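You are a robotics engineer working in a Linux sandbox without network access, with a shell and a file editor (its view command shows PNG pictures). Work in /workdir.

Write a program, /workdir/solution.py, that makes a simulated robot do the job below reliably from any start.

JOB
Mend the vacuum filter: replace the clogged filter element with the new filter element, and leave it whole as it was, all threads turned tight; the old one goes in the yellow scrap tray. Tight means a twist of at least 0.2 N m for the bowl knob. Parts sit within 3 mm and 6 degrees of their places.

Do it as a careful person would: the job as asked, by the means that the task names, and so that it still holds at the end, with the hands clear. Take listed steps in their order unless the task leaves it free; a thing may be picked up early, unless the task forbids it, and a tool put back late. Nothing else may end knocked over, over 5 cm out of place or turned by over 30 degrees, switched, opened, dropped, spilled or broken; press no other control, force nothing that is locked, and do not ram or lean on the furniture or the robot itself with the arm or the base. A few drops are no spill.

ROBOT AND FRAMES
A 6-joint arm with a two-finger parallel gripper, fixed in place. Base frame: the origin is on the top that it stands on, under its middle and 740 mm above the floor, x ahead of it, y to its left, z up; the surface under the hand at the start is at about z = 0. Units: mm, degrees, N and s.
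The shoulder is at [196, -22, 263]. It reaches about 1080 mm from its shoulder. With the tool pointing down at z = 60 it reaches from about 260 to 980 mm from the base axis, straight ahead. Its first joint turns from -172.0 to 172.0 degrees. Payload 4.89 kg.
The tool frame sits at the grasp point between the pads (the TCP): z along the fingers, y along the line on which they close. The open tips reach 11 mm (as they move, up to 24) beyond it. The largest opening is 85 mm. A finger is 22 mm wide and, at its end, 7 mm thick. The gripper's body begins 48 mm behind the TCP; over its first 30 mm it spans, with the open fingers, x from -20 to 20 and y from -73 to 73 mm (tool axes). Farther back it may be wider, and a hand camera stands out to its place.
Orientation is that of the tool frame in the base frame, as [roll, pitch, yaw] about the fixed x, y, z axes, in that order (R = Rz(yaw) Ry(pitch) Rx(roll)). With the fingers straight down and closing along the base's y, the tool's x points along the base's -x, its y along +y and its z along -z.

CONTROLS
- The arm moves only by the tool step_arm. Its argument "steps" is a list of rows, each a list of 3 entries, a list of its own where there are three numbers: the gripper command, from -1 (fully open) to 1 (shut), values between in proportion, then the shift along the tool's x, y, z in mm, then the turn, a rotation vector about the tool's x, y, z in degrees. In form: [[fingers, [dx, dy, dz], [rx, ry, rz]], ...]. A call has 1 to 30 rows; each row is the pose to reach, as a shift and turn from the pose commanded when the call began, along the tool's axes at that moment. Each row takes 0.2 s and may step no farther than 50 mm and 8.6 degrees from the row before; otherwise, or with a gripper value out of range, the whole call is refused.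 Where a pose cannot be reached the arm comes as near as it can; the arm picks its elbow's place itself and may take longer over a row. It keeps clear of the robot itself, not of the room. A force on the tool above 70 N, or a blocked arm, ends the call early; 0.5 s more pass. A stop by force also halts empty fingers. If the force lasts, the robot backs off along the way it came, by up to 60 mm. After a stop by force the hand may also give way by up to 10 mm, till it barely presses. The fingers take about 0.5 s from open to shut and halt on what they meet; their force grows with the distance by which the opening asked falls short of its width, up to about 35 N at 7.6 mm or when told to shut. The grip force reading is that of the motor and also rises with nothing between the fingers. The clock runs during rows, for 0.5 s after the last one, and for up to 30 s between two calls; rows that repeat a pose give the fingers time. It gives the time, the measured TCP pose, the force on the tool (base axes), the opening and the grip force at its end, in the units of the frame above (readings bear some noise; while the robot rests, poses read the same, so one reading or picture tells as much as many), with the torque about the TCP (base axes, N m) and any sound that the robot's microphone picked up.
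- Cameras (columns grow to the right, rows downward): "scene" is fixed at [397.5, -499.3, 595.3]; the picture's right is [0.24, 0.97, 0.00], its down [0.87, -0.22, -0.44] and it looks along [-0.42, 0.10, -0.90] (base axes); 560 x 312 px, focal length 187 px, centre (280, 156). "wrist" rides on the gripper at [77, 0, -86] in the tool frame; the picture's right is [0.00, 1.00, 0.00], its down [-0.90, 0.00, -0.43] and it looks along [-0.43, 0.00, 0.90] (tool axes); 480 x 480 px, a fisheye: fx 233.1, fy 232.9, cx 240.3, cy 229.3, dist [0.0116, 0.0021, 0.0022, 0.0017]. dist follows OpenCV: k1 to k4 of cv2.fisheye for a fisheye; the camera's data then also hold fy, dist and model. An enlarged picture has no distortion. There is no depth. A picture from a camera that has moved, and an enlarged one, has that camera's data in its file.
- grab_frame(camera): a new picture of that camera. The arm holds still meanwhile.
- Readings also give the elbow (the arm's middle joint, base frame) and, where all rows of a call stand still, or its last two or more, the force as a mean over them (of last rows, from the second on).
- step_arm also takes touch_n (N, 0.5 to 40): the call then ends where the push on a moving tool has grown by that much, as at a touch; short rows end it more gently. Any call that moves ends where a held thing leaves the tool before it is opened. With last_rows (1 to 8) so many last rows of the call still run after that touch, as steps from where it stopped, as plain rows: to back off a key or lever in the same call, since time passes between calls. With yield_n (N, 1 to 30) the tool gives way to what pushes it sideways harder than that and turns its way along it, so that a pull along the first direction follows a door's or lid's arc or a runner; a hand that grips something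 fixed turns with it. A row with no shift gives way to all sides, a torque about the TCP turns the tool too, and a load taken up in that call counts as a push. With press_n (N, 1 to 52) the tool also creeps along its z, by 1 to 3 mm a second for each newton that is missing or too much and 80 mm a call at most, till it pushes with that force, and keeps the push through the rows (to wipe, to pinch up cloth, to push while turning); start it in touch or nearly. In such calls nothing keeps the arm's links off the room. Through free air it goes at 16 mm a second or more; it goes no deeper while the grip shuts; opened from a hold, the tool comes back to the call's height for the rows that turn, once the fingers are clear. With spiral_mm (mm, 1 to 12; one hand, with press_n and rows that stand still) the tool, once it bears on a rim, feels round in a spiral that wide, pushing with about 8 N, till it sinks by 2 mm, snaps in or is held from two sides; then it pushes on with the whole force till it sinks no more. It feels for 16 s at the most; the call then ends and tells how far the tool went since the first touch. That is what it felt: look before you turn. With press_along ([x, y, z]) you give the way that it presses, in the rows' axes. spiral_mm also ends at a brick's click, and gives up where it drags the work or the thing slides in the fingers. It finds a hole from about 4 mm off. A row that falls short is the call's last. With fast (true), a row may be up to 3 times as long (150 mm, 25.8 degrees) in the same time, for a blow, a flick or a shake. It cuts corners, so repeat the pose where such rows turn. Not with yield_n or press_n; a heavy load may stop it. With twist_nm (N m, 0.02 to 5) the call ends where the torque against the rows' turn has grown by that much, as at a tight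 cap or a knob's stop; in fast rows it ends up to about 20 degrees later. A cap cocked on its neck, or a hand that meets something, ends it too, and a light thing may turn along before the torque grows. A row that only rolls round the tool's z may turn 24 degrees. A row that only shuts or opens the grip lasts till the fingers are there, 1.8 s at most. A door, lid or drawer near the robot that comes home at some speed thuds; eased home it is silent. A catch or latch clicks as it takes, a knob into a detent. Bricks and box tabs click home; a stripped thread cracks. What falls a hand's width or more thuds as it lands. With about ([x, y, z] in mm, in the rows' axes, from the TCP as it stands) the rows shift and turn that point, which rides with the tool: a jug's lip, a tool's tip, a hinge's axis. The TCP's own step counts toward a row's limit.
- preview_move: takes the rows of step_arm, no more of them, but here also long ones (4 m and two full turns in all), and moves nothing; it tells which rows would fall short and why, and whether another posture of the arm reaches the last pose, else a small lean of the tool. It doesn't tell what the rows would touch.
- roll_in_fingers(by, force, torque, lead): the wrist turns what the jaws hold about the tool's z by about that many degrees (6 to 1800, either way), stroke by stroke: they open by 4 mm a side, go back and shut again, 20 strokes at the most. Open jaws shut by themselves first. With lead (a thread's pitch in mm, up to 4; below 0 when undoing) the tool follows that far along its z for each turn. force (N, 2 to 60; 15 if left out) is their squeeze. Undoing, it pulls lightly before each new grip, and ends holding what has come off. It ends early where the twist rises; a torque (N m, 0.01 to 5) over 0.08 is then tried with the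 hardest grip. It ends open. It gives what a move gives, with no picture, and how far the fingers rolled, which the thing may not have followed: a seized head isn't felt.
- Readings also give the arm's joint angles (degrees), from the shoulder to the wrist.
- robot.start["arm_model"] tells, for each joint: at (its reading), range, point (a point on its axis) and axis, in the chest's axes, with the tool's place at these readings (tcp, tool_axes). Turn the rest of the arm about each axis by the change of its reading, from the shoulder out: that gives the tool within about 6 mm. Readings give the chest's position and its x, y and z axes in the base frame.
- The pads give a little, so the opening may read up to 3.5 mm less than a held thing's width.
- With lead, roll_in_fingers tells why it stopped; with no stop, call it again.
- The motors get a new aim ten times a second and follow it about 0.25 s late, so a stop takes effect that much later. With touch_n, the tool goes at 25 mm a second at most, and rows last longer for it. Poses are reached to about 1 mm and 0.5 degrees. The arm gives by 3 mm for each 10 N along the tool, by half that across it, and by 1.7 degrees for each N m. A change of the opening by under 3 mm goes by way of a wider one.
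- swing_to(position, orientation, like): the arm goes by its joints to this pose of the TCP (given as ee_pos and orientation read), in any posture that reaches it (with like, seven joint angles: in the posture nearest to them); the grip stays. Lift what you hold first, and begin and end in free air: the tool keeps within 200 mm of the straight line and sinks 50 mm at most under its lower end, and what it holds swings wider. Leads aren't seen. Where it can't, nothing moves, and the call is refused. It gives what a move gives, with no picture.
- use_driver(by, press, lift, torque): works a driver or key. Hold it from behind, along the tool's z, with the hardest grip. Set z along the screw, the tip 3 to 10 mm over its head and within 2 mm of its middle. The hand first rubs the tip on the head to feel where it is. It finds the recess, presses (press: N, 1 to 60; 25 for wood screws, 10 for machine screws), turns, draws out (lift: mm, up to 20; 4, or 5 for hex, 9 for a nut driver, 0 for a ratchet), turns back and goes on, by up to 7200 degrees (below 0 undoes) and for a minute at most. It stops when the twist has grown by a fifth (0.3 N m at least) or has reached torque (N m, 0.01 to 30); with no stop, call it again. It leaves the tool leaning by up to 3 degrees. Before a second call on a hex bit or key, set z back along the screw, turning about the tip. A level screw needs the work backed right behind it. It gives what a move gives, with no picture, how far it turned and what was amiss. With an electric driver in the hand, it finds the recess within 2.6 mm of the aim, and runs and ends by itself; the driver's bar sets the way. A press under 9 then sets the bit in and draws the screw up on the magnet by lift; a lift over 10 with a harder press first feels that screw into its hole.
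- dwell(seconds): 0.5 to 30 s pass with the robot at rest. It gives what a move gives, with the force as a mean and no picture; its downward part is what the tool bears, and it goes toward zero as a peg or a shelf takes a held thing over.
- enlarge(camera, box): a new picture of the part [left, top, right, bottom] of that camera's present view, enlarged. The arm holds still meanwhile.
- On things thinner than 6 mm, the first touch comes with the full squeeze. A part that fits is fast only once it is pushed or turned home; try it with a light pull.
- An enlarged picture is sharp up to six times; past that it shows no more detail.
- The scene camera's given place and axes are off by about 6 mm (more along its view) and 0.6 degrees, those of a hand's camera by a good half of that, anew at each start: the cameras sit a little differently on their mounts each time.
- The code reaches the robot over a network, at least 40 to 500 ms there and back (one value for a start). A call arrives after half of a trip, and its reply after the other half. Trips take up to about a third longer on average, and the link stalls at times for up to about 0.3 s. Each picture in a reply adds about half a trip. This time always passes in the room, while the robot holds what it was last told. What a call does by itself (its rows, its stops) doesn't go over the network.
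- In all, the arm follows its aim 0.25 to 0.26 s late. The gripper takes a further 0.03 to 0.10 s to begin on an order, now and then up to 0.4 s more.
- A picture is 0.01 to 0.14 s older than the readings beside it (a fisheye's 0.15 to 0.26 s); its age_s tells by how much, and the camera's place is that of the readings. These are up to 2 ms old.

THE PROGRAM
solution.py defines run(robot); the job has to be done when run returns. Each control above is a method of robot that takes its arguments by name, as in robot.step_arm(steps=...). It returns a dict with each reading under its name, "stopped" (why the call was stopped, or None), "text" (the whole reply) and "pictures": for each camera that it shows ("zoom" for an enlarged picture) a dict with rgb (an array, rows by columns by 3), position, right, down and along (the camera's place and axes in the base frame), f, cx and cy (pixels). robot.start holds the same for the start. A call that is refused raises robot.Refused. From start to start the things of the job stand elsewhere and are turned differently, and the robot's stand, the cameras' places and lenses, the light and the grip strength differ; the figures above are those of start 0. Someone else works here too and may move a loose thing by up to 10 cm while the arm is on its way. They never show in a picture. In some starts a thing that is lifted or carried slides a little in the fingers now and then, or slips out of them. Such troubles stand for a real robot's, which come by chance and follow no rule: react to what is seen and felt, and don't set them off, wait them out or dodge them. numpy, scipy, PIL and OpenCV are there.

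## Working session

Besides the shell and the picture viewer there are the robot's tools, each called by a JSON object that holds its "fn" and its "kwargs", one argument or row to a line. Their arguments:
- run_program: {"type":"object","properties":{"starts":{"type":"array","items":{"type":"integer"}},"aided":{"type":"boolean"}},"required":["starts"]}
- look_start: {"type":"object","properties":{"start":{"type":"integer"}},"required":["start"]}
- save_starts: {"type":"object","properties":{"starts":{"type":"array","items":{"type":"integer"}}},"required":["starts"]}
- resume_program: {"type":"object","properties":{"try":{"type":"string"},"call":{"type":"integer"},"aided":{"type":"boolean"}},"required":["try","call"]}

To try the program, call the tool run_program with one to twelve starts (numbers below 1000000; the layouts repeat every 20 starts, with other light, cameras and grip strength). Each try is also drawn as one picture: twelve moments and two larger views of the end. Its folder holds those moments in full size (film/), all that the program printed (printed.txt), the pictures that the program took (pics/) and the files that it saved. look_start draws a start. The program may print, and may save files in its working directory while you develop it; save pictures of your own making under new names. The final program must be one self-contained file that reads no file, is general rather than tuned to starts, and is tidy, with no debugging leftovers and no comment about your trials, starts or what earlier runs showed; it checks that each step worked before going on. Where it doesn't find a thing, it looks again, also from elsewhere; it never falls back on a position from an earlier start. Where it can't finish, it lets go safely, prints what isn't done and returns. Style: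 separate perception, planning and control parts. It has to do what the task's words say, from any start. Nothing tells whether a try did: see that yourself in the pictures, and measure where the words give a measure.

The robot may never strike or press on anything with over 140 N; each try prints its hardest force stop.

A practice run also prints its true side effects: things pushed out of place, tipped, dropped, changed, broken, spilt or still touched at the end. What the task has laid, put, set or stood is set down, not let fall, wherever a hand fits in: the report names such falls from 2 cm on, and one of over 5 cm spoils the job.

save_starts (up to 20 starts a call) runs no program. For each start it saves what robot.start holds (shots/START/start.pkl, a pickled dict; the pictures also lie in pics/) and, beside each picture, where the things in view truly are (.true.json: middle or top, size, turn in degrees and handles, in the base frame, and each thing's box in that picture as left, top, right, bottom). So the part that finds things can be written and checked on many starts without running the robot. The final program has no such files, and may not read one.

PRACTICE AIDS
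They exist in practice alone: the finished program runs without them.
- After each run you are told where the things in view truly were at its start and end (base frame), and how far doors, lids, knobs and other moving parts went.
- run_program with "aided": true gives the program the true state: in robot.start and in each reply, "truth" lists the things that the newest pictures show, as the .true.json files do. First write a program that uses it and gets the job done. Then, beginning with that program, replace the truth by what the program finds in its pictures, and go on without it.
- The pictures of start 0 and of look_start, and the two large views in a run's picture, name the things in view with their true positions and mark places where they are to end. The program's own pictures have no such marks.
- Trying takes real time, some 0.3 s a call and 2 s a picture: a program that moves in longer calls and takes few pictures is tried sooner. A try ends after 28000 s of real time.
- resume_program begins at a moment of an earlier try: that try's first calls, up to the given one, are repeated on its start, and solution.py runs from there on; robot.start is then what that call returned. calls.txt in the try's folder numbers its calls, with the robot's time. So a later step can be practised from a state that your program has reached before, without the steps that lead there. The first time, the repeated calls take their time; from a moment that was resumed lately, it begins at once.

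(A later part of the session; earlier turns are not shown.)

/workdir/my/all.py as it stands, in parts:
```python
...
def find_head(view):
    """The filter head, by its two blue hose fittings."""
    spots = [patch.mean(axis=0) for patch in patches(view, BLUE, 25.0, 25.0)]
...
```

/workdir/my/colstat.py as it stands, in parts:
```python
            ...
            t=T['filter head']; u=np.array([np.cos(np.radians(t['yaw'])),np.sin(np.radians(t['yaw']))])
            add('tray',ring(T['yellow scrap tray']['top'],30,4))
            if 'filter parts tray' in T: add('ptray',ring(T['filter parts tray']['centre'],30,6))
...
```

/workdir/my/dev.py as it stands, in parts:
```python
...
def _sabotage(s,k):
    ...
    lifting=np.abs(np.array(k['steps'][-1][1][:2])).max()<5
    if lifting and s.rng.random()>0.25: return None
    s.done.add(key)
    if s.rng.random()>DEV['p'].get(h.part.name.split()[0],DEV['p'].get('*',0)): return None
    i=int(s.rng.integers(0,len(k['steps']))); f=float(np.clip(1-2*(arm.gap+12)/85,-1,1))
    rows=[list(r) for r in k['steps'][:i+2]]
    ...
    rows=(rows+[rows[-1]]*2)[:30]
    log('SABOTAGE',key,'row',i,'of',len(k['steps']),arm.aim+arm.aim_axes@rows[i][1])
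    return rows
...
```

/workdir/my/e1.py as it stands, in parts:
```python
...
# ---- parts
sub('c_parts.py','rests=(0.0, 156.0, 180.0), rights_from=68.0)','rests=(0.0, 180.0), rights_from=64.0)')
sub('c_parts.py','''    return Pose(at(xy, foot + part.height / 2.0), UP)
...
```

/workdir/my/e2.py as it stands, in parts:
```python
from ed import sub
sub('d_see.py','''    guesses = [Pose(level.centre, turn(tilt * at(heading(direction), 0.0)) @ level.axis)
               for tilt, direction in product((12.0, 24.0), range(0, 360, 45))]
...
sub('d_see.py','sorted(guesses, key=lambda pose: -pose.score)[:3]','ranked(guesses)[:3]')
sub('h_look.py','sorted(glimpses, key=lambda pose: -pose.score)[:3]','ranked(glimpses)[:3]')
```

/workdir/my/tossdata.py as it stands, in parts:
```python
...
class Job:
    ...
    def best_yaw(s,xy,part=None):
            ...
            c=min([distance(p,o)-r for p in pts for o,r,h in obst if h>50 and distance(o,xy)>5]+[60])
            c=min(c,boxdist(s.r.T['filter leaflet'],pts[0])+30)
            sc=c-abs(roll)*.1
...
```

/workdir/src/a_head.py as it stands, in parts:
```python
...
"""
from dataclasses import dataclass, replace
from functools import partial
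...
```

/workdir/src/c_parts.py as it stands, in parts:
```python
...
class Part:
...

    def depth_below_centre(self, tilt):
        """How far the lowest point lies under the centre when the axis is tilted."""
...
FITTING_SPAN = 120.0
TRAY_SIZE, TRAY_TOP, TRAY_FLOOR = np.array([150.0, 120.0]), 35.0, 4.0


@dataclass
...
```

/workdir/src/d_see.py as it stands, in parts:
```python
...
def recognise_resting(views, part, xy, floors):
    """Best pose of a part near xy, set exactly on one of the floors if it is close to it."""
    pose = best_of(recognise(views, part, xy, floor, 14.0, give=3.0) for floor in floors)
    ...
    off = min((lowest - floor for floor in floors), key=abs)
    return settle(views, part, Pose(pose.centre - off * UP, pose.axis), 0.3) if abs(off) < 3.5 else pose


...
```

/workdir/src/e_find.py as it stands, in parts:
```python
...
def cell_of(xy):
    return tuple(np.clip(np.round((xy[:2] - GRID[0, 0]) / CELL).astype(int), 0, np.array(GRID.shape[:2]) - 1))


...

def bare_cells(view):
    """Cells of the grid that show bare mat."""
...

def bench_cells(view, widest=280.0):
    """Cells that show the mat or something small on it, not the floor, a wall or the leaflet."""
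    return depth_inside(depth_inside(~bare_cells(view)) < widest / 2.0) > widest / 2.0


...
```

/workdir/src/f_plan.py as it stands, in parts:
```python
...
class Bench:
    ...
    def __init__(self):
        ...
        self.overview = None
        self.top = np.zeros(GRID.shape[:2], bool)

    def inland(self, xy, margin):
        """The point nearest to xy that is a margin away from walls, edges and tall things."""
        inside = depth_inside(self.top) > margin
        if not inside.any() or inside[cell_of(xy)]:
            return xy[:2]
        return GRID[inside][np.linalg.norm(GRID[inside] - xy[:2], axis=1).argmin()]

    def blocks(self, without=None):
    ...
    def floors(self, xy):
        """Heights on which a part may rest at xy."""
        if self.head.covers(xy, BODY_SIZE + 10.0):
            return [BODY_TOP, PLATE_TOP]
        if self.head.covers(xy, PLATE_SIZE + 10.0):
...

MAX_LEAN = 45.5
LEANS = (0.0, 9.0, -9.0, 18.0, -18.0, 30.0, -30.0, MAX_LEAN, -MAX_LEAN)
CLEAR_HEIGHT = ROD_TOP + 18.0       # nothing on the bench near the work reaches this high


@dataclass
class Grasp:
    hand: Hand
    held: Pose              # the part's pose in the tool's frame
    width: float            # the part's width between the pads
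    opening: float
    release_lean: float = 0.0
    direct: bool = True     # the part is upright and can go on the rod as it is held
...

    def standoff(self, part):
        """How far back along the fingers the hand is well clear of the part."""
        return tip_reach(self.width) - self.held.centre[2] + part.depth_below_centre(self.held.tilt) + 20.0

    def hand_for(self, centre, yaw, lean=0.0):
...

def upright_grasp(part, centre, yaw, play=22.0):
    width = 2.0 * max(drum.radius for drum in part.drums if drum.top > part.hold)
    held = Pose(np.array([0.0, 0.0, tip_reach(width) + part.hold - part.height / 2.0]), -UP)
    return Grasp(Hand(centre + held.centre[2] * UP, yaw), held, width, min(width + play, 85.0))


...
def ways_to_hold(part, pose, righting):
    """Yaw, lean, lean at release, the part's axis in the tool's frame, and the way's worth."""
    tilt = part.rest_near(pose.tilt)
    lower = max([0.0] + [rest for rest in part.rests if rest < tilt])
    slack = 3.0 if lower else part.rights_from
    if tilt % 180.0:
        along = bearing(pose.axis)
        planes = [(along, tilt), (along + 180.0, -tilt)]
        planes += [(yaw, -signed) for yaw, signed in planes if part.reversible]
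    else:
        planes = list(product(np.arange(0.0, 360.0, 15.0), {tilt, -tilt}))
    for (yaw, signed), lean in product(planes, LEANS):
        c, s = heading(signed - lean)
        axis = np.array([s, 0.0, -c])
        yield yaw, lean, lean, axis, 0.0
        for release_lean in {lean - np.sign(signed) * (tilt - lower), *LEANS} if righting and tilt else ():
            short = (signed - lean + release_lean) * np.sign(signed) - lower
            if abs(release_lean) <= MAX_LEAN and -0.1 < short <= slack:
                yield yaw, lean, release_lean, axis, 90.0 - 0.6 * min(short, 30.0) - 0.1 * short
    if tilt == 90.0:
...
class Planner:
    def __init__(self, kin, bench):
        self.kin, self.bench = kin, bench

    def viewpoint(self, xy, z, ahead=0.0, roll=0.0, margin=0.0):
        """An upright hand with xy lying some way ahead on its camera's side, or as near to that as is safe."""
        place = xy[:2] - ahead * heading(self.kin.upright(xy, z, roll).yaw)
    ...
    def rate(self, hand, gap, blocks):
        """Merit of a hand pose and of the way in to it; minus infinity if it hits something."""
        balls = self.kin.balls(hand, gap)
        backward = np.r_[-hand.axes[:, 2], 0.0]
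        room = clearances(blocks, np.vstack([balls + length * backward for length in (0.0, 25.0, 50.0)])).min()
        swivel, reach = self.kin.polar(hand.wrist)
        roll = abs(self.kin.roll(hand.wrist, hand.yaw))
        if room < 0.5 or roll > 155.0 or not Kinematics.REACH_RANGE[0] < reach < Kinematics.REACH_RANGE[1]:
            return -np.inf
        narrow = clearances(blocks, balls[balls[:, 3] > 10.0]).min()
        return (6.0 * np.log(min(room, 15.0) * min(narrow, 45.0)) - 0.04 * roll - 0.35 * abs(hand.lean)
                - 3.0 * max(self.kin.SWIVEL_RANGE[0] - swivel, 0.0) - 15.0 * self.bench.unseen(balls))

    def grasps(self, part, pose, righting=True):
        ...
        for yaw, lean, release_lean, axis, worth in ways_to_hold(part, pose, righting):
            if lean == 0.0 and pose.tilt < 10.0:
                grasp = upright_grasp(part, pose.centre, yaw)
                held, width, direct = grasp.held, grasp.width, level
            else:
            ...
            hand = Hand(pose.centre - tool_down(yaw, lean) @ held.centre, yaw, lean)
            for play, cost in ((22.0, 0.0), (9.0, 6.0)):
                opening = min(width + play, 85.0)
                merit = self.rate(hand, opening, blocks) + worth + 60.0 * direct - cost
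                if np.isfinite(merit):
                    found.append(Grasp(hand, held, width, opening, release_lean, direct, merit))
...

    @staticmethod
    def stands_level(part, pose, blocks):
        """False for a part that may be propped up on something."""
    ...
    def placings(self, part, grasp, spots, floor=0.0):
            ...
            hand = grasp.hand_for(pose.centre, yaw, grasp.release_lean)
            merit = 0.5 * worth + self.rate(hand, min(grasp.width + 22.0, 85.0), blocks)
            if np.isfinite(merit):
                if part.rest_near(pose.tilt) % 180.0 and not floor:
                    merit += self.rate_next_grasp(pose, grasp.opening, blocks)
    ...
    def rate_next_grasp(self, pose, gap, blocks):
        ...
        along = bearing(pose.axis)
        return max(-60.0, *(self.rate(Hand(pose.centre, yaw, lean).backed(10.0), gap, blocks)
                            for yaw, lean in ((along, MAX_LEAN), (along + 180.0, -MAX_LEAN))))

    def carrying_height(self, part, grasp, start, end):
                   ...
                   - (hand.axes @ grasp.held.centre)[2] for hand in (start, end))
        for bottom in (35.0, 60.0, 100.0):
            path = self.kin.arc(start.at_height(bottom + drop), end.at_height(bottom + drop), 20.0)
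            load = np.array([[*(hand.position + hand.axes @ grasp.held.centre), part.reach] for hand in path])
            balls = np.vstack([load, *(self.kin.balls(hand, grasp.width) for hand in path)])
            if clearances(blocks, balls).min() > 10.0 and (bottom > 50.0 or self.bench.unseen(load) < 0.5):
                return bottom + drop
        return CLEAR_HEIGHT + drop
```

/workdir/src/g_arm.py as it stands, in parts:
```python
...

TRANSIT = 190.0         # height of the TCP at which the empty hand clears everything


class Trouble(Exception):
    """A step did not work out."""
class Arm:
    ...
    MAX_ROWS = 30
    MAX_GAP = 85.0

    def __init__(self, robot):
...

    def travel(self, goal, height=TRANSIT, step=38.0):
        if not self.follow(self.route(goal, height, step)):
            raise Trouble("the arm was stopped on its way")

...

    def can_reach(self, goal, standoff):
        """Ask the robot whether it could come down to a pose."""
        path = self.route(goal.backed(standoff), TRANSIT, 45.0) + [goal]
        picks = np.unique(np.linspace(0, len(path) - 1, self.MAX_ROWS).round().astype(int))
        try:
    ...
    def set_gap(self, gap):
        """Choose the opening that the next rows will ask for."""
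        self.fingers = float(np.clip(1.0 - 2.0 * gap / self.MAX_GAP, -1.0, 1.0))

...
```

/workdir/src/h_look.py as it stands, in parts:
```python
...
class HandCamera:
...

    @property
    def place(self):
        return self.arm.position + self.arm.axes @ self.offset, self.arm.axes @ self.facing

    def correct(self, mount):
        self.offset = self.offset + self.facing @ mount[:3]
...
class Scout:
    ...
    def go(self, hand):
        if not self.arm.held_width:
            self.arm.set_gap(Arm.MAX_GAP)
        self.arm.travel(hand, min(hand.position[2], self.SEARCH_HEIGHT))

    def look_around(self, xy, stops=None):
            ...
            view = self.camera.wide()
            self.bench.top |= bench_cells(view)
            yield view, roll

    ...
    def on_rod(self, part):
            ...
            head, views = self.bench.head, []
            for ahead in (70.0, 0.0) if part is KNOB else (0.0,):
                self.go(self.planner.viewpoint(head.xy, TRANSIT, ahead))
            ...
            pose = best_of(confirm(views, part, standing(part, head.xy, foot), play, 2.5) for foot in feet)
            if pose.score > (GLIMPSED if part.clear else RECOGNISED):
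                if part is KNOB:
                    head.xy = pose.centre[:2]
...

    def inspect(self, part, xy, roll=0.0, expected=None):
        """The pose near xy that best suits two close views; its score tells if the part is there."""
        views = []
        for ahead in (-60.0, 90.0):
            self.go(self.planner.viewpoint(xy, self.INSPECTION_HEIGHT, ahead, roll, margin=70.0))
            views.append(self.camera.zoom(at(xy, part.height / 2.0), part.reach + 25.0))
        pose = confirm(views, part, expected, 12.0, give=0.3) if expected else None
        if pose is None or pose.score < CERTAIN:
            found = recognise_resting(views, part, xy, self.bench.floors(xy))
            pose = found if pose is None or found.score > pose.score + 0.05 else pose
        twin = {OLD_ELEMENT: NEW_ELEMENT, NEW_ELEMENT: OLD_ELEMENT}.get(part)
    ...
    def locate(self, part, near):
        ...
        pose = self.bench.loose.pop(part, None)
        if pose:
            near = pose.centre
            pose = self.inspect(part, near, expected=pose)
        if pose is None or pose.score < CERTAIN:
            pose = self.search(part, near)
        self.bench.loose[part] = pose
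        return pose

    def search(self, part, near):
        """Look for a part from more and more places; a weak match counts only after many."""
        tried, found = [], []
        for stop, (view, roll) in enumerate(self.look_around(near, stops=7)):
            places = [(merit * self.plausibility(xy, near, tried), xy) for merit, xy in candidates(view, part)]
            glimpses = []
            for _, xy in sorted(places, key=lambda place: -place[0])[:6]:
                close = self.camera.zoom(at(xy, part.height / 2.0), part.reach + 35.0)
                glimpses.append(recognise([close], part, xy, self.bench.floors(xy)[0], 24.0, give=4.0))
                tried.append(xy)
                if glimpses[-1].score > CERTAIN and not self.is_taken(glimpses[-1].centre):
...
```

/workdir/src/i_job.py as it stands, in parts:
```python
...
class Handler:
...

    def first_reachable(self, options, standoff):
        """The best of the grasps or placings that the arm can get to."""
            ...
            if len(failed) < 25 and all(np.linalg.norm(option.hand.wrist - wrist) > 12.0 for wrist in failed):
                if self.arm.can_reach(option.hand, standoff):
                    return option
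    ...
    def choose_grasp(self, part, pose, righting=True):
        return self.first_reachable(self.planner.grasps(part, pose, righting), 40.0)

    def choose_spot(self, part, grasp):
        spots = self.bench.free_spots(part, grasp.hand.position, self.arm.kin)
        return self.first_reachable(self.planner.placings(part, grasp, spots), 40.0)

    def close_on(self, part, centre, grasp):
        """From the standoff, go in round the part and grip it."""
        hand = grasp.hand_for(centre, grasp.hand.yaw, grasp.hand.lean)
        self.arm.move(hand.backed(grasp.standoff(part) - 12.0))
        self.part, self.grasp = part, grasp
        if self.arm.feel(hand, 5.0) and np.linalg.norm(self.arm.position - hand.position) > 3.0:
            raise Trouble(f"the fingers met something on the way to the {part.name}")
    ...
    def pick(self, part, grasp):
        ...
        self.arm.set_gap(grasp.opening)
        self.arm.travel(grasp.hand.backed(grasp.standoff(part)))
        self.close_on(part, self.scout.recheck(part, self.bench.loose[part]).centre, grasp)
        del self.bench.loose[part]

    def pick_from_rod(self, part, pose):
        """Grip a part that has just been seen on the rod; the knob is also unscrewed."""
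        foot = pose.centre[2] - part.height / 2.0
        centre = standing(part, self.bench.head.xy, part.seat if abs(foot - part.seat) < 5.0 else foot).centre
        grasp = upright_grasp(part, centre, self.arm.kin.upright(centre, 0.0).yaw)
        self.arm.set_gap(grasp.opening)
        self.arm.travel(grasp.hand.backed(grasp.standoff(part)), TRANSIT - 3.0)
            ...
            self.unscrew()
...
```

```bash
cd /workdir/my; cat > e3.py <<'E'
from ed import sub
sub('d_see.py','''    """Best pose of a part near xy, set exactly on one of the floors if it is close to it."""''','''    """Best pose of a part near xy: level on one of the floors, unless a propped pose is clearly better."""''')
sub('d_see.py','''    return settle(views, part, Pose(pose.centre - off * UP, pose.axis), 0.3) if abs(off) < 3.5 else pose
''','''    if abs(off) < 3.5:
        pose = settle(views, part, Pose(pose.centre - off * UP, pose.axis), 0.3)
    askew = propped(views, part, pose) if pose.score > GLIMPSED else pose
    return askew if askew.score > pose.score + 0.045 and part.nominal_tilt(askew.tilt) not in part.rests else pose
''')
sub('c_parts.py','''    def depth_below_centre(''','''    def nominal_tilt(self, tilt):
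        """A measured tilt, rounded to a resting one if it is close to that."""
        return self.rest_near(tilt) if abs(self.rest_near(tilt) - tilt) < 7.0 else tilt

    def depth_below_centre(''')
# ---- find
sub('e_find.py','''    return tuple(np.clip(np.round((xy[:2] - GRID[0, 0]) / CELL).astype(int), 0, np.array(GRID.shape[:2]) - 1))
''','''    """Grid index of a point, or of each of many."""
    index = np.round((xy[..., :2] - GRID[0, 0]) / CELL).astype(int)
    return tuple(np.clip(index, 0, np.array(GRID.shape[:2]) - 1).T)
''')
sub('e_find.py','''def bare_cells(view):''','''def filled(cells, widest):
    """A region with its holes and bays filled, as far as they are narrower than a width."""
    return depth_inside(depth_inside(~cells) < widest / 2.0) > widest / 2.0


def bare_cells(view):''')
sub('e_find.py','''def bench_cells(view, widest=280.0):''','''def bench_cells(view):''')
sub('e_find.py','''    return depth_inside(depth_inside(~bare_cells(view)) < widest / 2.0) > widest / 2.0
''','''    return filled(bare_cells(view), 280.0)
''')
# ---- bench
sub('f_plan.py','''        self.top = np.zeros(GRID.shape[:2], bool)

    def inland(self, xy, margin):
        """The point nearest to xy that is a margin away from walls, edges and tall things."""
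        inside = depth_inside(self.top) > margin
        if not inside.any() or inside[cell_of(xy)]:
            return xy[:2]
        return GRID[inside][np.linalg.norm(GRID[inside] - xy[:2], axis=1).argmin()]
''','''        self.mat = np.zeros(GRID.shape[:2], bool)
        self.top = np.zeros(GRID.shape[:2], bool)
        self.depth = np.zeros(GRID.shape[:2])

    def map_top(self, view):
        """Add a view to the map of how far each place is from walls, edges and the leaflet."""
        self.mat |= bare_cells(view)
        self.top |= bench_cells(view)
        sure = filled(self.mat | (depth_inside(self.top) > 60.0), 110.0)
        self.depth = depth_inside(sure) - depth_inside(~sure)

    def inland(self, xy, margin):
        """The point nearest to xy that is a margin away from walls, edges and tall things."""
        inside = depth_inside(self.top) > margin
        if not inside.any() or inside[cell_of(xy)]:
            return xy[:2]
        return GRID[inside][np.linalg.norm(GRID[inside] - xy[:2], axis=1).argmin()]

    def border_room(self, balls, slope=LEAFLET_SLOPE):
        """Room between the balls and a face that may lean back from wherever the bench top ends."""
        return float(np.min(self.depth[cell_of(balls)] + slope * np.minimum(balls[:, 2], LEAFLET_TOP) - balls[:, 3]))

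    @property
    def stack_top(self):
        return max([BODY_TOP] + [part.seat + part.height for part in self.stack])
''')
sub('c_parts.py','''TRAY_SIZE, TRAY_TOP, TRAY_FLOOR = np.array([150.0, 120.0]), 35.0, 4.0
''','''TRAY_SIZE, TRAY_TOP, TRAY_FLOOR = np.array([150.0, 120.0]), 35.0, 4.0
LEAFLET_TOP, LEAFLET_SLOPE = 270.0, 0.36    # it leans back by the slope for each mm of height
''')
sub('f_plan.py','''        if self.head.covers(xy, BODY_SIZE + 10.0):
''','''        if distance(xy, self.head.xy) < BOWL.radius:
            return [self.stack_top, BODY_TOP]
        if self.head.covers(xy, BODY_SIZE + 10.0):
''')
# ---- grasps
sub('f_plan.py','''MAX_LEAN = 45.5
''','''MAX_LEAN = 45.5
STEEP_LEAN = -74.0      # only with the camera on top, and only to turn a part over in one go
''')
sub('f_plan.py','''    def standoff(self, part):
        """How far back along the fingers the hand is well clear of the part."""
        return tip_reach(self.width) - self.held.centre[2] + part.depth_below_centre(self.held.tilt) + 20.0
''','''    def standoff(self, part, hand):
        """How far above a pose the fingers are well clear of the part that they would hold there."""
        c, s = heading(hand.lean)
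        top = (hand.axes @ self.held.centre)[2] + part.depth_below_centre(Pose(UP, -hand.axes @ self.held.axis).tilt)
        return top + tip_reach(self.width) * c + 11.0 * abs(s) + 20.0
''')
sub('f_plan.py','''def upright_grasp(part, centre, yaw, play=22.0):
    width = 2.0 * max(drum.radius for drum in part.drums if drum.top > part.hold)
    held = Pose(np.array([0.0, 0.0, tip_reach(width) + part.hold - part.height / 2.0]), -UP)
    return Grasp(Hand(centre + held.centre[2] * UP, yaw), held, width, min(width + play, 85.0))
''','''def axial_grasp(part, centre, yaw, lean=0.0):
    """The grasp from the part's top end, with the fingers along its axis."""
    width = 2.0 * max(drum.radius for drum in part.drums if drum.top > part.hold)
    held = Pose(np.array([0.0, 0.0, tip_reach(width) + part.hold - part.height / 2.0]), -UP)
    return Grasp(Hand(centre, yaw, lean).backed(held.centre[2]), held, width, min(width + FINGER_PLAY, MAX_GAP))
''')
sub('f_plan.py','''CLEAR_HEIGHT = ROD_TOP + 18.0       # nothing on the bench near the work reaches this high
''','''CLEAR_HEIGHT = ROD_TOP + 18.0       # nothing on the bench near the work reaches this high
TRANSIT = 190.0                     # height of the TCP at which the empty, upright hand clears everything
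MAX_GAP = 85.0
FINGER_PLAY = 22.0                  # how much wider than a part the fingers open


def transit_height(*hands):
    """A leaning hand has its wrist low and far out, so it travels higher."""
    return TRANSIT + 2.0 * max(abs(hand.lean) for hand in hands)
''')
sub('g_arm.py','''TRANSIT = 190.0         # height of the TCP at which the empty hand clears everything


''','')
sub('g_arm.py','''    MAX_GAP = 85.0
''','')
sub('g_arm.py','self.MAX_GAP','MAX_GAP')
sub('h_look.py','Arm.MAX_GAP','MAX_GAP',0)
sub('i_job.py','Arm.MAX_GAP','MAX_GAP',0)
sub('f_plan.py','''    tilt = part.rest_near(pose.tilt)
    lower = max([0.0] + [rest for rest in part.rests if rest < tilt])
    slack = 3.0 if lower else part.rights_from
    if tilt % 180.0:
        along = bearing(pose.axis)
        planes = [(along, tilt), (along + 180.0, -tilt)]
        planes += [(yaw, -signed) for yaw, signed in planes if part.reversible]
    else:
        planes = list(product(np.arange(0.0, 360.0, 15.0), {tilt, -tilt}))
    for (yaw, signed), lean in product(planes, LEANS):
        c, s = heading(signed - lean)
        axis = np.array([s, 0.0, -c])
        yield yaw, lean, lean, axis, 0.0
        for release_lean in {lean - np.sign(signed) * (tilt - lower), *LEANS} if righting and tilt else ():
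            short = (signed - lean + release_lean) * np.sign(signed) - lower
            if abs(release_lean) <= MAX_LEAN and -0.1 < short <= slack:
''','''    if part.reversible and pose.tilt > 90.0:
        pose = Pose(pose.centre, -pose.axis)
    tilt = part.nominal_tilt(pose.tilt)
    lower = max([0.0] + [rest for rest in part.rests if rest < tilt])
    slack = 3.0 if lower else part.rights_from
    leans = (*LEANS, STEEP_LEAN) if tilt - lower > 2.0 * MAX_LEAN else LEANS
    if tilt % 180.0:
        along = bearing(pose.axis)
        planes = [(along, tilt), (along + 180.0, -tilt)]
        planes += [(yaw, -signed) for yaw, signed in planes if part.reversible and tilt == 90.0]
    else:
        planes = list(product(np.arange(0.0, 360.0, 15.0), {tilt, -tilt}))
    for (yaw, signed), lean in product(planes, leans):
        c, s = heading(signed - lean)
        axis = np.array([s, 0.0, -c])
        yield yaw, lean, lean, axis, 0.0
        for release_lean in {lean - np.sign(signed) * (tilt - lower), *leans} if righting and tilt else ():
            short = (signed - lean + release_lean) * np.sign(signed) - lower
            if min(leans) <= release_lean <= MAX_LEAN and -0.1 < short <= slack:
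''')
sub('f_plan.py','''yield yaw, lean, release_lean, axis, 90.0 - 0.6 * min(short, 30.0) - 0.1 * short''','''yield yaw, lean, release_lean, axis, 110.0 - 0.6 * min(short, 30.0) - 0.1 * short''')
sub('f_plan.py','''        self.kin, self.bench = kin, bench

    def viewpoint''','''        self.kin, self.bench = kin, bench
        self.missed = []        # hand poses in which a grasp has failed

    def viewpoint''')
sub('f_plan.py','''        """Merit of a hand pose and of the way in to it; minus infinity if it hits something."""
        balls = self.kin.balls(hand, gap)
        backward = np.r_[-hand.axes[:, 2], 0.0]
        room = clearances(blocks, np.vstack([balls + length * backward for length in (0.0, 25.0, 50.0)])).min()
        swivel, reach = self.kin.polar(hand.wrist)
        roll = abs(self.kin.roll(hand.wrist, hand.yaw))
        if room < 0.5 or roll > 155.0 or not Kinematics.REACH_RANGE[0] < reach < Kinematics.REACH_RANGE[1]:
            return -np.inf
        narrow = clearances(blocks, balls[balls[:, 3] > 10.0]).min()
        return (6.0 * np.log(min(room, 15.0) * min(narrow, 45.0)) - 0.04 * roll - 0.35 * abs(hand.lean)
                - 3.0 * max(self.kin.SWIVEL_RANGE[0] - swivel, 0.0) - 15.0 * self.bench.unseen(balls))
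''','''        """Merit of a hand pose that is reached from above; minus infinity if it hits something."""
        balls = self.kin.balls(hand, gap)
        body = balls[balls[:, 3] > 10.0]
        room = min(clearances(blocks, balls).min(), (body[:, 2] - body[:, 3]).min())
        swivel, reach = self.kin.polar(hand.wrist)
        roll = abs(self.kin.roll(hand.wrist, hand.yaw))
        if room < 0.5 or roll > 155.0 or not Kinematics.REACH_RANGE[0] < reach < Kinematics.REACH_RANGE[1]:
            return -np.inf
        return (6.0 * np.log(min(room, 15.0) * min(clearances(blocks, body).min(), 45.0))
                - 0.04 * roll - 0.35 * abs(hand.lean) - 15.0 * self.bench.unseen(balls)
                - 3.0 * max(self.kin.SWIVEL_RANGE[0] - swivel, 0.0)
                - 3.0 * max(20.0 - self.bench.border_room(body), 0.0)
                - 0.1 * max(-self.bench.border_room(body, slope=0.0), 0.0))

    def misses_like(self, hand):
        return sum(np.linalg.norm(hand.wrist - other.wrist) < 25.0 and abs(wrap(2.0 * (hand.yaw - other.yaw))) < 50.0
                   for other in self.missed)
''')
sub('f_plan.py','''            if lean == 0.0 and pose.tilt < 10.0:
                grasp = upright_grasp(part, pose.centre, yaw)
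''','''            if lean == 0.0 and part.nominal_tilt(pose.tilt) == 0.0:
                grasp = axial_grasp(part, pose.centre, yaw)
''')
sub('f_plan.py','''            for play, cost in ((22.0, 0.0), (9.0, 6.0)):
                opening = min(width + play, 85.0)
                merit = self.rate(hand, opening, blocks) + worth + 60.0 * direct - cost
''','''            worth += 60.0 * direct - 30.0 * self.misses_like(hand)
            for play, cost in ((FINGER_PLAY, 0.0), (9.0, 6.0)):
                opening = min(width + play, MAX_GAP)
                merit = self.rate(hand, opening, blocks) + worth - cost
''')
sub('f_plan.py','''min(grasp.width + 22.0, 85.0), blocks)''','''grasp.release_gap, blocks)''')
sub('f_plan.py','''    def standoff(self, part, hand):''','''    @property
    def release_gap(self):
        return min(self.width + FINGER_PLAY, MAX_GAP)

    def standoff(self, part, hand):''')
sub('f_plan.py','''                if part.rest_near(pose.tilt) % 180.0 and not floor:''','''                if part.rest_near(pose.tilt) == 90.0 and not floor:''')
sub('f_plan.py','''        return max(-60.0, *(self.rate''','''        return max(-100.0, *(self.rate''')
sub('f_plan.py','''                            for yaw, lean in ((along''','''                             for yaw, lean in ((along''')
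sub('f_plan.py','''        for bottom in (35.0, 60.0, 100.0):
            path = self.kin.arc(start.at_height(bottom + drop), end.at_height(bottom + drop), 20.0)
            load = np.array([[*(hand.position + hand.axes @ grasp.held.centre), part.reach] for hand in path])
            balls = np.vstack([load, *(self.kin.balls(hand, grasp.width) for hand in path)])
            if clearances(blocks, balls).min() > 10.0 and (bottom > 50.0 or self.bench.unseen(load) < 0.5):
                return bottom + drop
        return CLEAR_HEIGHT + drop
''','''        radius = part.radius if grasp.direct else part.reach
        for bottom in (35.0, 48.0, 70.0, 100.0, CLEAR_HEIGHT):
            ends = [hand.at_height(bottom + drop) for hand in (start, end)]
            path = ends[:1] + self.kin.arc(*ends, 20.0)
            load = np.array([[*(hand.position + hand.axes @ grasp.held.centre)[:2], bottom + radius, radius]
                             for hand in path])
            balls = np.vstack([load, *(self.kin.balls(hand, grasp.width) for hand in path)])
            if (clearances(blocks, balls).min() > 10.0 and self.bench.border_room(balls) > 10.0
                    and (bottom > 40.0 or self.bench.unseen(load) < 0.5)):
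                return bottom + drop
        return max(CLEAR_HEIGHT + drop, transit_height(start, end))
''')
sub('f_plan.py','''    @staticmethod
    def stands_level(''','''    def rod_grasp(self, part, pose):
        """The grasp of a part that has been seen on the rod."""
        yaw = self.kin.upright(self.bench.head.xy, 0.0).yaw
        if part.nominal_tilt(pose.tilt):
            side = 1.0 if abs(wrap(bearing(pose.axis) - yaw)) < 90.0 else -1.0
            return axial_grasp(part, pose.centre, bearing(side * pose.axis), side * pose.tilt)
        foot = pose.centre[2] - part.height / 2.0
        foot = part.seat if abs(foot - part.seat) < 5.0 else foot
        return axial_grasp(part, standing(part, self.bench.head.xy, foot).centre, yaw)

    @staticmethod
    def stands_level(''')
# ---- arm
sub('g_arm.py','''    def travel(self, goal, height=TRANSIT, step=38.0):
        if not self.follow(self.route(goal, height, step)):
''','''    def travel(self, goal, height=None, step=38.0):
        if not self.follow(self.route(goal, height or transit_height(self.hand, goal), step)):
''')
sub('g_arm.py','''    def can_reach(self, goal, standoff):
        """Ask the robot whether it could come down to a pose."""
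        path = self.route(goal.backed(standoff), TRANSIT, 45.0) + [goal]
''','''    def rise(self):
        """Get up from the bench; where the mast is in the way, swing away from it too."""
        swivel, reach = self.kin.polar(self.aim)
        for share in (1.0, 0.92, 0.8):
            hand = self.hand
            goal = at(self.kin.cartesian(share * swivel, reach), max(hand.position[2], transit_height(hand)))
            if self.follow(self.kin.arc(hand, replace(hand, position=goal), 15.0)):
                return

    def can_reach(self, goal):
        """Ask the robot whether it could come down to a pose."""
        path = self.route(goal, transit_height(self.hand, goal), 30.0)
''')
# ---- look
sub('h_look.py','''        self.arm.travel(hand, min(hand.position[2], self.SEARCH_HEIGHT))
''','''        self.arm.travel(hand, min(max(hand.position[2], transit_height(self.arm.hand)), self.SEARCH_HEIGHT))
''')
sub('h_look.py','''            self.bench.top |= bench_cells(view)
''','''            self.bench.map_top(view)
''')
sub('h_look.py','''for ahead in (70.0, 0.0) if part is KNOB else (0.0,):''','''for ahead in (70.0, 0.0) if part in (KNOB, BOWL) else (0.0,):''')
sub('h_look.py','''            if pose.score > (GLIMPSED if part.clear else RECOGNISED):
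''','''            if part is BOWL:
                hanging = hanging_bowl(views, head.xy)
                pose = hanging if hanging.score > pose.score + 0.03 else pose
            if pose.score > (GLIMPSED if part.clear else RECOGNISED):
''')
sub('h_look.py','''    def inspect(self, part, xy, roll=0.0, expected=None):
        """The pose near xy that best suits two close views; its score tells if the part is there."""
        views = []
        for ahead in (-60.0, 90.0):
            self.go(self.planner.viewpoint(xy, self.INSPECTION_HEIGHT, ahead, roll, margin=70.0))
            views.append(self.camera.zoom(at(xy, part.height / 2.0), part.reach + 25.0))
        pose = confirm(views, part, expected, 12.0, give=0.3) if expected else None
        if pose is None or pose.score < CERTAIN:
            found = recognise_resting(views, part, xy, self.bench.floors(xy))
''','''    def inspect(self, part, centre, roll=0.0, expected=None):
        """The pose near a place that best suits two close views; its score tells if the part is there."""
        views = []
        for ahead in (-60.0, 90.0):
            self.go(self.planner.viewpoint(centre, self.INSPECTION_HEIGHT, ahead, roll, margin=70.0))
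            views.append(self.camera.zoom(centre, part.reach + 25.0))
        pose = confirm(views, part, expected, 12.0, give=0.3) if expected else None
        if pose is None or pose.score < CERTAIN or not part.reversible:
            found = recognise_resting(views, part, centre, self.bench.floors(centre))
''')
sub('h_look.py','''            for _, xy in sorted(places, key=lambda place: -place[0])[:6]:
                close = self.camera.zoom(at(xy, part.height / 2.0), part.reach + 35.0)
                glimpses.append(recognise([close], part, xy, self.bench.floors(xy)[0], 24.0, give=4.0))
''','''            places = [xy for _, xy in sorted(places, key=lambda place: -place[0])[:6]]
            if stop == 0 and part in (KNOB, RING):
                places.insert(1, self.bench.head.xy)
            for xy in places:
                floors = self.bench.floors(xy)
                close = self.camera.zoom(at(xy, floors[0] + part.height / 2.0), part.reach + 35.0)
                glimpses.append(best_of(recognise([close], part, xy, floor, 24.0, give=4.0)
                                        for floor in floors if floor == floors[0] or floor < floors[0] - 15.0))
''')
sub('h_look.py','''            glimpses = []
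            places = [xy''','''            glimpses = []
            places = [xy''')
# ---- job
sub('i_job.py','''    def first_reachable(self, options, standoff):''','''    def first_reachable(self, options):''')
sub('i_job.py','can_reach(option.hand, standoff)','can_reach(option.hand)')
sub('i_job.py','pose, righting), 40.0)','pose, righting))')
sub('i_job.py','grasp, spots), 40.0)','grasp, spots))')
sub('i_job.py','''        """From the standoff, go in round the part and grip it."""
        hand = grasp.hand_for(centre, grasp.hand.yaw, grasp.hand.lean)
        self.arm.move(hand.backed(grasp.standoff(part) - 12.0))
        self.part, self.grasp = part, grasp
''','''        """From the standoff, go down round the part and grip it."""
        hand = grasp.hand_for(centre, grasp.hand.yaw, grasp.hand.lean)
        self.arm.move(hand.raised(grasp.standoff(part, hand) - 12.0))
        self.part, self.grasp = part, grasp
''')
sub('i_job.py','''        self.arm.travel(grasp.hand.backed(grasp.standoff(part)))
        self.close_on(part, self.scout.recheck(part, self.bench.loose[part]).centre, grasp)
        del self.bench.loose[part]

    def pick_from_rod(self, part, pose):
        """Grip a part that has just been seen on the rod; the knob is also unscrewed."""
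        foot = pose.centre[2] - part.height / 2.0
        centre = standing(part, self.bench.head.xy, part.seat if abs(foot - part.seat) < 5.0 else foot).centre
        grasp = upright_grasp(part, centre, self.arm.kin.upright(centre, 0.0).yaw)
        self.arm.set_gap(grasp.opening)
        self.arm.travel(grasp.hand.backed(grasp.standoff(part)), TRANSIT - 3.0)
        self.close_on(part, centre, grasp)
        if part is KNOB and foot < KNOB.perch - 3.0:
            self.unscrew()
        self.bench.stack.discard(part)
''','''        self.arm.travel(grasp.hand.raised(grasp.standoff(part, grasp.hand)))
        centre = self.scout.recheck(part, self.bench.loose[part]).centre
        try:
            self.close_on(part, centre, grasp)
        except Trouble:
            self.planner.missed.append(grasp.hand)
            raise
        del self.bench.loose[part]

    def take_from_rod(self, part, grasp):
        """Grip a part that has just been seen on the rod, unscrew it if need be, and draw it off."""
        self.arm.set_gap(grasp.opening)
        self.arm.travel(grasp.hand.raised(grasp.standoff(part, grasp.hand)), transit_height(grasp.hand) - 3.0)
        self.close_on(part, grasp.hand.position + grasp.hand.axes @ grasp.held.centre, grasp)
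        if part is KNOB and self.foot < KNOB.perch - 3.0:
            self.unscrew()
        self.bench.stack.discard(part)
        self.lift_off_rod()
''')
sub('i_job.py','''        self.arm.move(self.arm.hand.raised(8.0), step=4.0)
        self.arm.move(self.arm.hand.raised(CLEAR_HEIGHT - self.foot), step=20.0)

''','''        self.arm.move(self.arm.hand.backed(8.0), step=4.0)
        self.arm.move(self.arm.hand.backed(CLEAR_HEIGHT - self.foot + 0.6 * abs(self.arm.hand.lean)))

    def sink_beside_rod(self, placing):
        """Bring a part that has come off the rod down as soon as it can; returns its carrying height."""
        way = placing.hand.position[:2] - self.bench.head.xy
        beside = replace(self.arm.hand, position=at(self.bench.head.xy + 92.0 * heading(bearing(way)), 0.0))
        height = self.planner.carrying_height(self.part, self.grasp, beside, placing.hand)
        self.arm.travel(beside.at_height(height), self.arm.hand.position[2], step=30.0)
        return height

''')
sub('i_job.py','''        tilt = self.part.rest_near(placing.pose.tilt)
        c, s = heading(tilt)
''','''        tilt = self.part.rest_near(placing.pose.tilt)
''')
sub('i_job.py','at(s * heading(bearing(placing.pose.axis)), c))','tilted(tilt, bearing(placing.pose.axis)))')
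sub('i_job.py','''        self.arm.open(min(self.grasp.width + 22.0, MAX_GAP))
        self.arm.move(self.arm.hand.backed(self.grasp.standoff(self.part)), step=12.0)
        self.part = None
''','''        standoff = self.grasp.standoff(self.part, self.arm.hand)
        self.arm.open(self.grasp.release_gap)
        self.part = None
        self.arm.move(self.arm.hand.raised(standoff), step=12.0)
''')
sub('i_job.py','''        if handler.part is None:
            return
        try:
            if arm.held_width:
                self.put_aside()
        except Exception:
            pass
        if handler.part is not None:
            self.last_held_at = arm.position
            arm.open(min(handler.grasp.width + 22.0, MAX_GAP))
            arm.follow(arm.line(arm.hand, arm.hand.backed(handler.grasp.standoff(handler.part)), 12.0))
            handler.part = None
            arm.call("dwell", seconds=2.0)
''','''        if arm.held_width:
            with suppress(Exception):
                self.put_aside()
        if handler.part is not None:
            self.last_held_at, handler.part = arm.position, None
            arm.open(handler.grasp.release_gap)
        arm.rise()
''')
sub('a_head.py','from dataclasses','from contextlib import suppress\nfrom dataclasses')
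sub('i_job.py','''        part, grasp = handler.part, replace(handler.grasp, hand=self.arm.hand, release_lean=self.arm.hand.lean)
        if distance(self.arm.position, self.bench.head.xy) < 25.0:
            handler.lift_off_rod()
''','''        if distance(self.arm.position, self.bench.head.xy) < 25.0:
            handler.lift_off_rod()
        part, grasp = handler.part, replace(handler.grasp, hand=self.arm.hand)
''')
sub('i_job.py','''            placing = self.handler.choose_spot(part, upright_grasp(part, pose.centre, self.arm.hand.yaw))
            self.handler.pick_from_rod(part, pose)
            self.handler.lift_off_rod()
''','''            grasp = self.planner.rod_grasp(part, pose)
            placing = self.handler.choose_spot(part, grasp)
            self.handler.take_from_rod(part, grasp)
''')
sub('i_job.py','''        grasp = (upright_grasp(part, pose.centre, self.arm.hand.yaw) if pose
                 else handler.choose_grasp(part, self.locate(part), righting=False))
        placing = handler.first_reachable(self.planner.placings(part, grasp, [(0.0, self.bench.tray.xy)], TRAY_FLOOR), 40.0)
        if pose:
            handler.pick_from_rod(part, pose)
            handler.lift_off_rod()
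            handler.set_down(placing, self.arm.hand.position[2])
        else:
            self.shift(part, grasp, placing)
        self.scout.find_tray(self.bench.tray.xy)
        if not self.bench.tray.covers(self.locate(part).centre, TRAY_SIZE - 2.0 * part.radius):
            raise Trouble("the clogged element is not in the tray")
''','''        if pose:
            grasp = self.planner.rod_grasp(part, pose)
            placing = handler.choose_place_in_tray(part, grasp)
            handler.take_from_rod(part, grasp)
            handler.set_down(placing, handler.sink_beside_rod(placing))
        elif not self.is_in_tray(part):
            grasp = handler.choose_grasp(part, self.bench.loose[part], righting=False)
            self.shift(part, grasp, handler.choose_place_in_tray(part, grasp))
        self.scout.find_tray(self.bench.tray.xy)
        if not self.is_in_tray(part):
            raise Trouble("the clogged element is not in the tray")

    def is_in_tray(self, part):
        centre = self.locate(part).centre
        return self.bench.tray.covers(centre, TRAY_SIZE - 2.0 * part.radius) and centre[2] < TRAY_TOP + 5.0
''')
sub('i_job.py','''    def close_on(''','''    def choose_place_in_tray(self, part, grasp):
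        return self.first_reachable(self.planner.placings(part, grasp, [(0.0, self.bench.tray.xy)], TRAY_FLOOR))

    def close_on(''')
sub('i_job.py','''            handler.pick_from_rod(part, pose)
            self.arm.move(self.arm.hand.raised(8.0), step=4.0)
            handler.seat()
        else:
            handler.pick(part, self.stand_up(part))
            handler.thread_on()
''','''            handler.take_from_rod(part, self.planner.rod_grasp(part, pose))
        else:
            handler.pick(part, self.stand_up(part))
        handler.thread_on()
''')
E
python3 e3.py && ./build.sh dev sab && grep -n "upright_grasp\|backed" ../src/*.py
```

```text
../src/f_plan.py:28:    def backed(self, length):
../src/f_plan.py:263:    return Grasp(Hand(centre, yaw, lean).backed(held.centre[2]), held, width, min(width + FINGER_PLAY, MAX_GAP))
../src/f_plan.py:406:        return max(-100.0, *(self.rate(Hand(pose.centre, yaw, lean).backed(10.0), gap, blocks)
../src/i_job.py:92:        self.arm.move(self.arm.hand.backed(8.0), step=4.0)
../src/i_job.py:93:        self.arm.move(self.arm.hand.backed(CLEAR_HEIGHT - self.foot + 0.6 * abs(self.arm.hand.lean)))
```

```bash
cd /workdir/my; python3 - <<'E'
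from ed import sub
sub('i_job.py','''                trouble = error
                self.free_hand()
''','''                trouble = error
                with suppress(Exception):
                    self.free_hand()
''')
E
cat > mc.py <<'E'
from P import *
import pickle,json
rng=np.random.default_rng(1); ims=[]
def true_room(L,head,balls):
    n=heading(L['yaw']+90); c=np.array(L['centre'][:2]); n=n*np.sign((head-c)@n)
    u=(balls[:,:2]-c)@n-96.5; a=np.abs((balls[:,:2]-c)@heading(L['yaw']))-210; z=balls[:,2]
    s=np.clip((-u*.37+z*.93),0,285); d=np.hypot(u+.37*s,z-.93*s); d=np.where((u+.4*z<0)&(z<265),0,d)
    return (np.hypot(d,np.maximum(a,0))-balls[:,3]).min()
for run,g in runs(sys.argv[1]+'/*.pkl'):
    st=int(run.split('start')[1]); kin=Kinematics(pickle.load(open(f'/workdir/shots/{st}/start.pkl','rb')))
    b=Bench(); W=[d for d in g if d['cam']=='wrist'][:5]
    for d in W: b.map_top(V(d))
    b.overview=V([d for d in W if 'overview' in d['tag']][-1]); T=g[-1]['truth']
    b.head=Footprint(np.array(T['filter head']['centre'][:2]),T['filter head']['yaw']); y=T['yellow scrap tray']; b.tray=Footprint(np.array(y['top'][:2]),y['yaw']); L=T['filter leaflet']
    P=Planner(kin,b); out=[]; b.stack={OLD_ELEMENT}
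    gr=P.rod_grasp(OLD_ELEMENT,standing(OLD_ELEMENT,b.head.xy,40)); pl=P.placings(OLD_ELEMENT,gr,[(0.,b.tray.xy)],4.)[0]
    bs=replace(gr.hand,position=at(b.head.xy+92*heading(bearing(b.tray.xy-b.head.xy)),0))
    out.append(f'tray d{distance(b.head.xy,b.tray.xy):.0f} m{pl.merit:.0f} foot{P.carrying_height(OLD_ELEMENT,gr,bs,pl.hand)-gr.held.centre[2]-28:.0f} |')
    for part,tilt in ((BAFFLE,180.),(BOWL,90.),(KNOB,180.),(NEW_ELEMENT,90.),(RING,90.)):
        while 1:
            xy=b.head.xy+rng.uniform(110,230)*heading(rng.uniform(0,360)); ball=np.array([[*xy,part.radius,part.reach]])
            if b.top[cell_of(xy)] and clearances(b.blocks(),ball*[1,1,0,1])[0]>3 and true_room(L,b.head.xy,ball)>5: break
        pose=Pose(at(xy,part.depth_below_centre(tilt)),tilted(tilt,rng.uniform(0,360))); t0=time.time()
        G=P.grasps(part,pose)
        if not G: out.append(part.name[:4]+' NOGRASP;'); continue
        G=G[0]; Q=P.placings(part,G,b.free_spots(part,G.hand.position,kin))
        if not Q: out.append(part.name[:4]+' NOPLACE;'); continue
        Q=Q[0]; h=P.carrying_height(part,G,G.hand,Q.hand)
        path=[G.hand,*kin.arc(G.hand.at_height(h),Q.hand.at_height(h),20.),Q.hand]
        out.append(f'{part.name[:4]} {G.hand.lean:.0f}>{G.release_lean:.0f} t{Q.pose.tilt:.0f} h{h:.0f} R{min(true_room(L,b.head.xy,kin.balls(x,G.opening)) for x in path):.0f};')
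    print(st,*out)
    im=np.zeros((*b.top.shape,3),np.uint8); im[b.top]=(70,70,70); im[b.depth>0]=(0,110,0); im[b.mat]=(0,170,0)
    F=Footprint(np.array(L['centre'][:2]),L['yaw']); cv2.polylines(im,[np.int32([cell_of(F.point(a*210,c*96.5))[::-1] for a,c in((1,1),(1,-1),(-1,-1),(-1,1))])],True,(255,0,0),2); ims.append(im[:,:480])
tile(ims,6,240)
E
time python3 mc.py '020_*'
```

```text
5 tray d238 m27 foot48 | baff 46>-74 t60 h76 R52; bowl -30>0 t90 h194 R24; knob -46>44 t90 h62 R198; new  -30>46 t14 h74 R144; seal 18>-46 t26 h66 R240;
6 tray d265 m27 foot48 | baff 46>-74 t60 h63 R21; bowl 30>-46 t14 h84 R53; knob -46>44 t90 h62 R19; new  -46>44 t0 h71 R57; seal 30>-46 t14 h63 R227;
12 tray d208 m27 foot48 | baff 46>-74 t60 h76 R84; bowl 30>-46 t14 h149 R33; knob -46>44 t90 h62 R57; new  -46>44 t0 h84 R52; seal -30>46 t14 h128 R62;
14 tray d196 m27 foot48 | baff 46>-74 t60 h63 R15; bowl -30>46 t14 h84 R20; knob -46>44 t90 h62 R13; new  -46>44 t0 h71 R10; seal -30>46 t14 h63 R31;
17 tray d212 m27 foot48 | baff 46>-74 t60 h76 R28; bowl -30>0 t90 h132 R43; knob -46>44 t90 h189 R37; new  -30>46 t14 h109 R55; seal -30>46 t14 h63 R51;Traceback (most recent call last):
  File "/workdir/my/mc.py", line 13, in <module>
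    b.overview=V([d for d in W if 'overview' in d['tag']][-1]); T=g[-1]['truth']
                 ~~~~~~~~~~~~~~~~~~~~~~~~~~~~~~~~~~~~~~~~^^^^
IndexError: list index out of range

real	1m5.359s
user	0m58.553s
sys	0m3.393s
```

View /workdir/my/v.png

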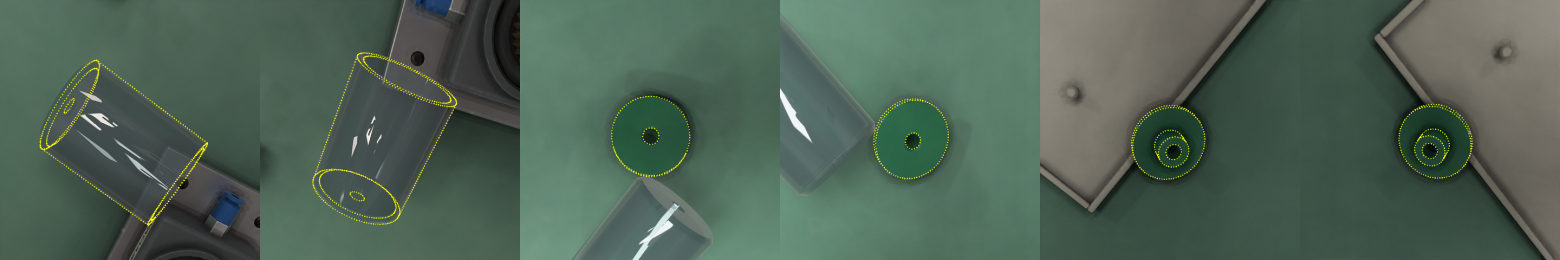

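```bash
cd /workdir/my; sed -i "s/W=\[d for d in g if d\['cam'\]=='wrist'\]\[:5\]/W=[d for d in g if d['cam']=='wrist']; W=W[:[i for i,d in enumerate(W) if 'overview' in d['tag']][2]+1]/" mc.py; time python3 mc.py '020_*' | tail -7
```

```text
19 tray d210 m27 foot48 | baff 46>-74 t60 h63 R52; bowl 30>-46 t14 h84 R73; knob 46>-44 t90 h127 R74; new  46>-44 t0 h198 R85; seal -30>46 t14 h63 R190;
20 tray d263 m27 foot48 | baff 46>-74 t60 h63 R263; bowl 30>-46 t14 h84 R270; knob -46>44 t90 h189 R208; new  -9>-9 t90 h65 R196; seal -18>46 t26 h281 R37;
21 tray d276 m28 foot48 | baff 46>-74 t60 h338 R325; bowl 9>9 t90 h70 R264; knob -46>44 t90 h281 R125; new  -30>46 t14 h74 R65; seal -30>46 t14 h63 R29;
22 tray d245 m27 foot48 | baff 46>-74 t60 h63 R274; bowl -46>44 t0 h78 R248; knob -46>44 t90 h62 R294; new  -46>44 t0 h71 R75; seal -30>46 t14 h63 R284;
23 tray d213 m26 foot48 | baff 46>-74 t60 h63 R240; bowl -30>-30 t90 h69 R266; knob -46>44 t90 h189 R17; new  -46>44 t0 h71 R251; seal -18>46 t26 h281 R79;
27 tray d236 m27 foot48 | baff 46>-74 t60 h63 R238; bowl -30>46 t14 h84 R227; knob -46>44 t90 h127 R38; new  -46>44 t0 h71 R206; seal -18>46 t26 h66 R244;
30 tray d227 m27 foot48 | baff 46>-74 t60 h63 R26; bowl -46>44 t0 h91 R45; knob -46>44 t90 h75 R44; new  -30>46 t14 h74 R103; seal -30>46 t14 h63 R152;
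real	2m16.977s
user	2m8.390s
sys	0m4.461s
```

View /workdir/my/v.png

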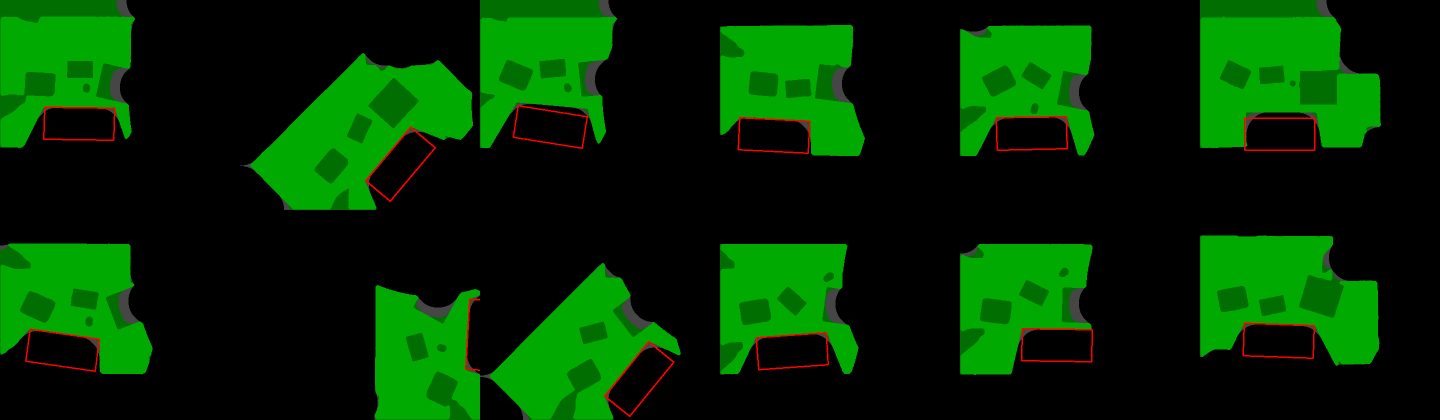

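```bash
cd /workdir/my; python3 - <<'E'
from ed import sub
sub('/workdir/my/dev.py',"i=int(s.rng.integers(0,len(k['steps'])));","i=int(s.rng.integers(0,len(k['steps']))) if 'rows' not in DEV or phase=='fit' else int(s.rng.choice(DEV['rows']));")
sub('/workdir/my/dev.py',"if lifting and s.rng.random()>0.25: return None","if lifting and ('rows' in DEV or s.rng.random()>0.25): return None")
sub('/workdir/my/dev.py',"if s.rng.random()>DEV['p']","if phase=='fit' and 'rows' in DEV: return None\n    if s.rng.random()>DEV['p']")
E
cat > flip.py <<'E'
DEV.update(p={'sealing':1.,'bowl':1.,'clogged':.5},salt=2,rows=[0,0,1])
_take=Job.take_off
def _take_and_flip(self,part):
    _take(self,part); spy=_SPY[0]
    if part not in (BOWL,BAFFLE) or (part,'flip') in spy.done: return
    spy.done.add((part,'flip')); log('SABOTAGE',(part.name,'flip'),'[0 0 0]'); h=self.handler; b=self.bench
    if part is BOWL:
        b.loose[part]=Pose(b.loose[part].centre,-UP,views=b.loose[part].views)
        for _ in range(2):
            g=h.choose_grasp(part,b.loose[part]); self.scout.take_overview(); self.shift(part,g,h.choose_spot(part,g))
            if _==0:
                want=b.loose[part].axis; p=self.locate(part); p.axis=p.axis*np.sign(p.axis@want)
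    else:
        G=[replace(g,release_lean=STEEP_LEAN) for g in self.planner.grasps(part,b.loose[part]) if g.hand.lean==MAX_LEAN]
        g=h.first_reachable(G); self.scout.take_overview(); self.shift(part,g,h.choose_spot(part,g))
    b.loose[part]=standing(part,b.loose[part].centre,0.); log('FLIPPED')
    self.stand_up(part)
Job.take_off=_take_and_flip
E
./build.sh dev flip
```

```text
(no output)
```

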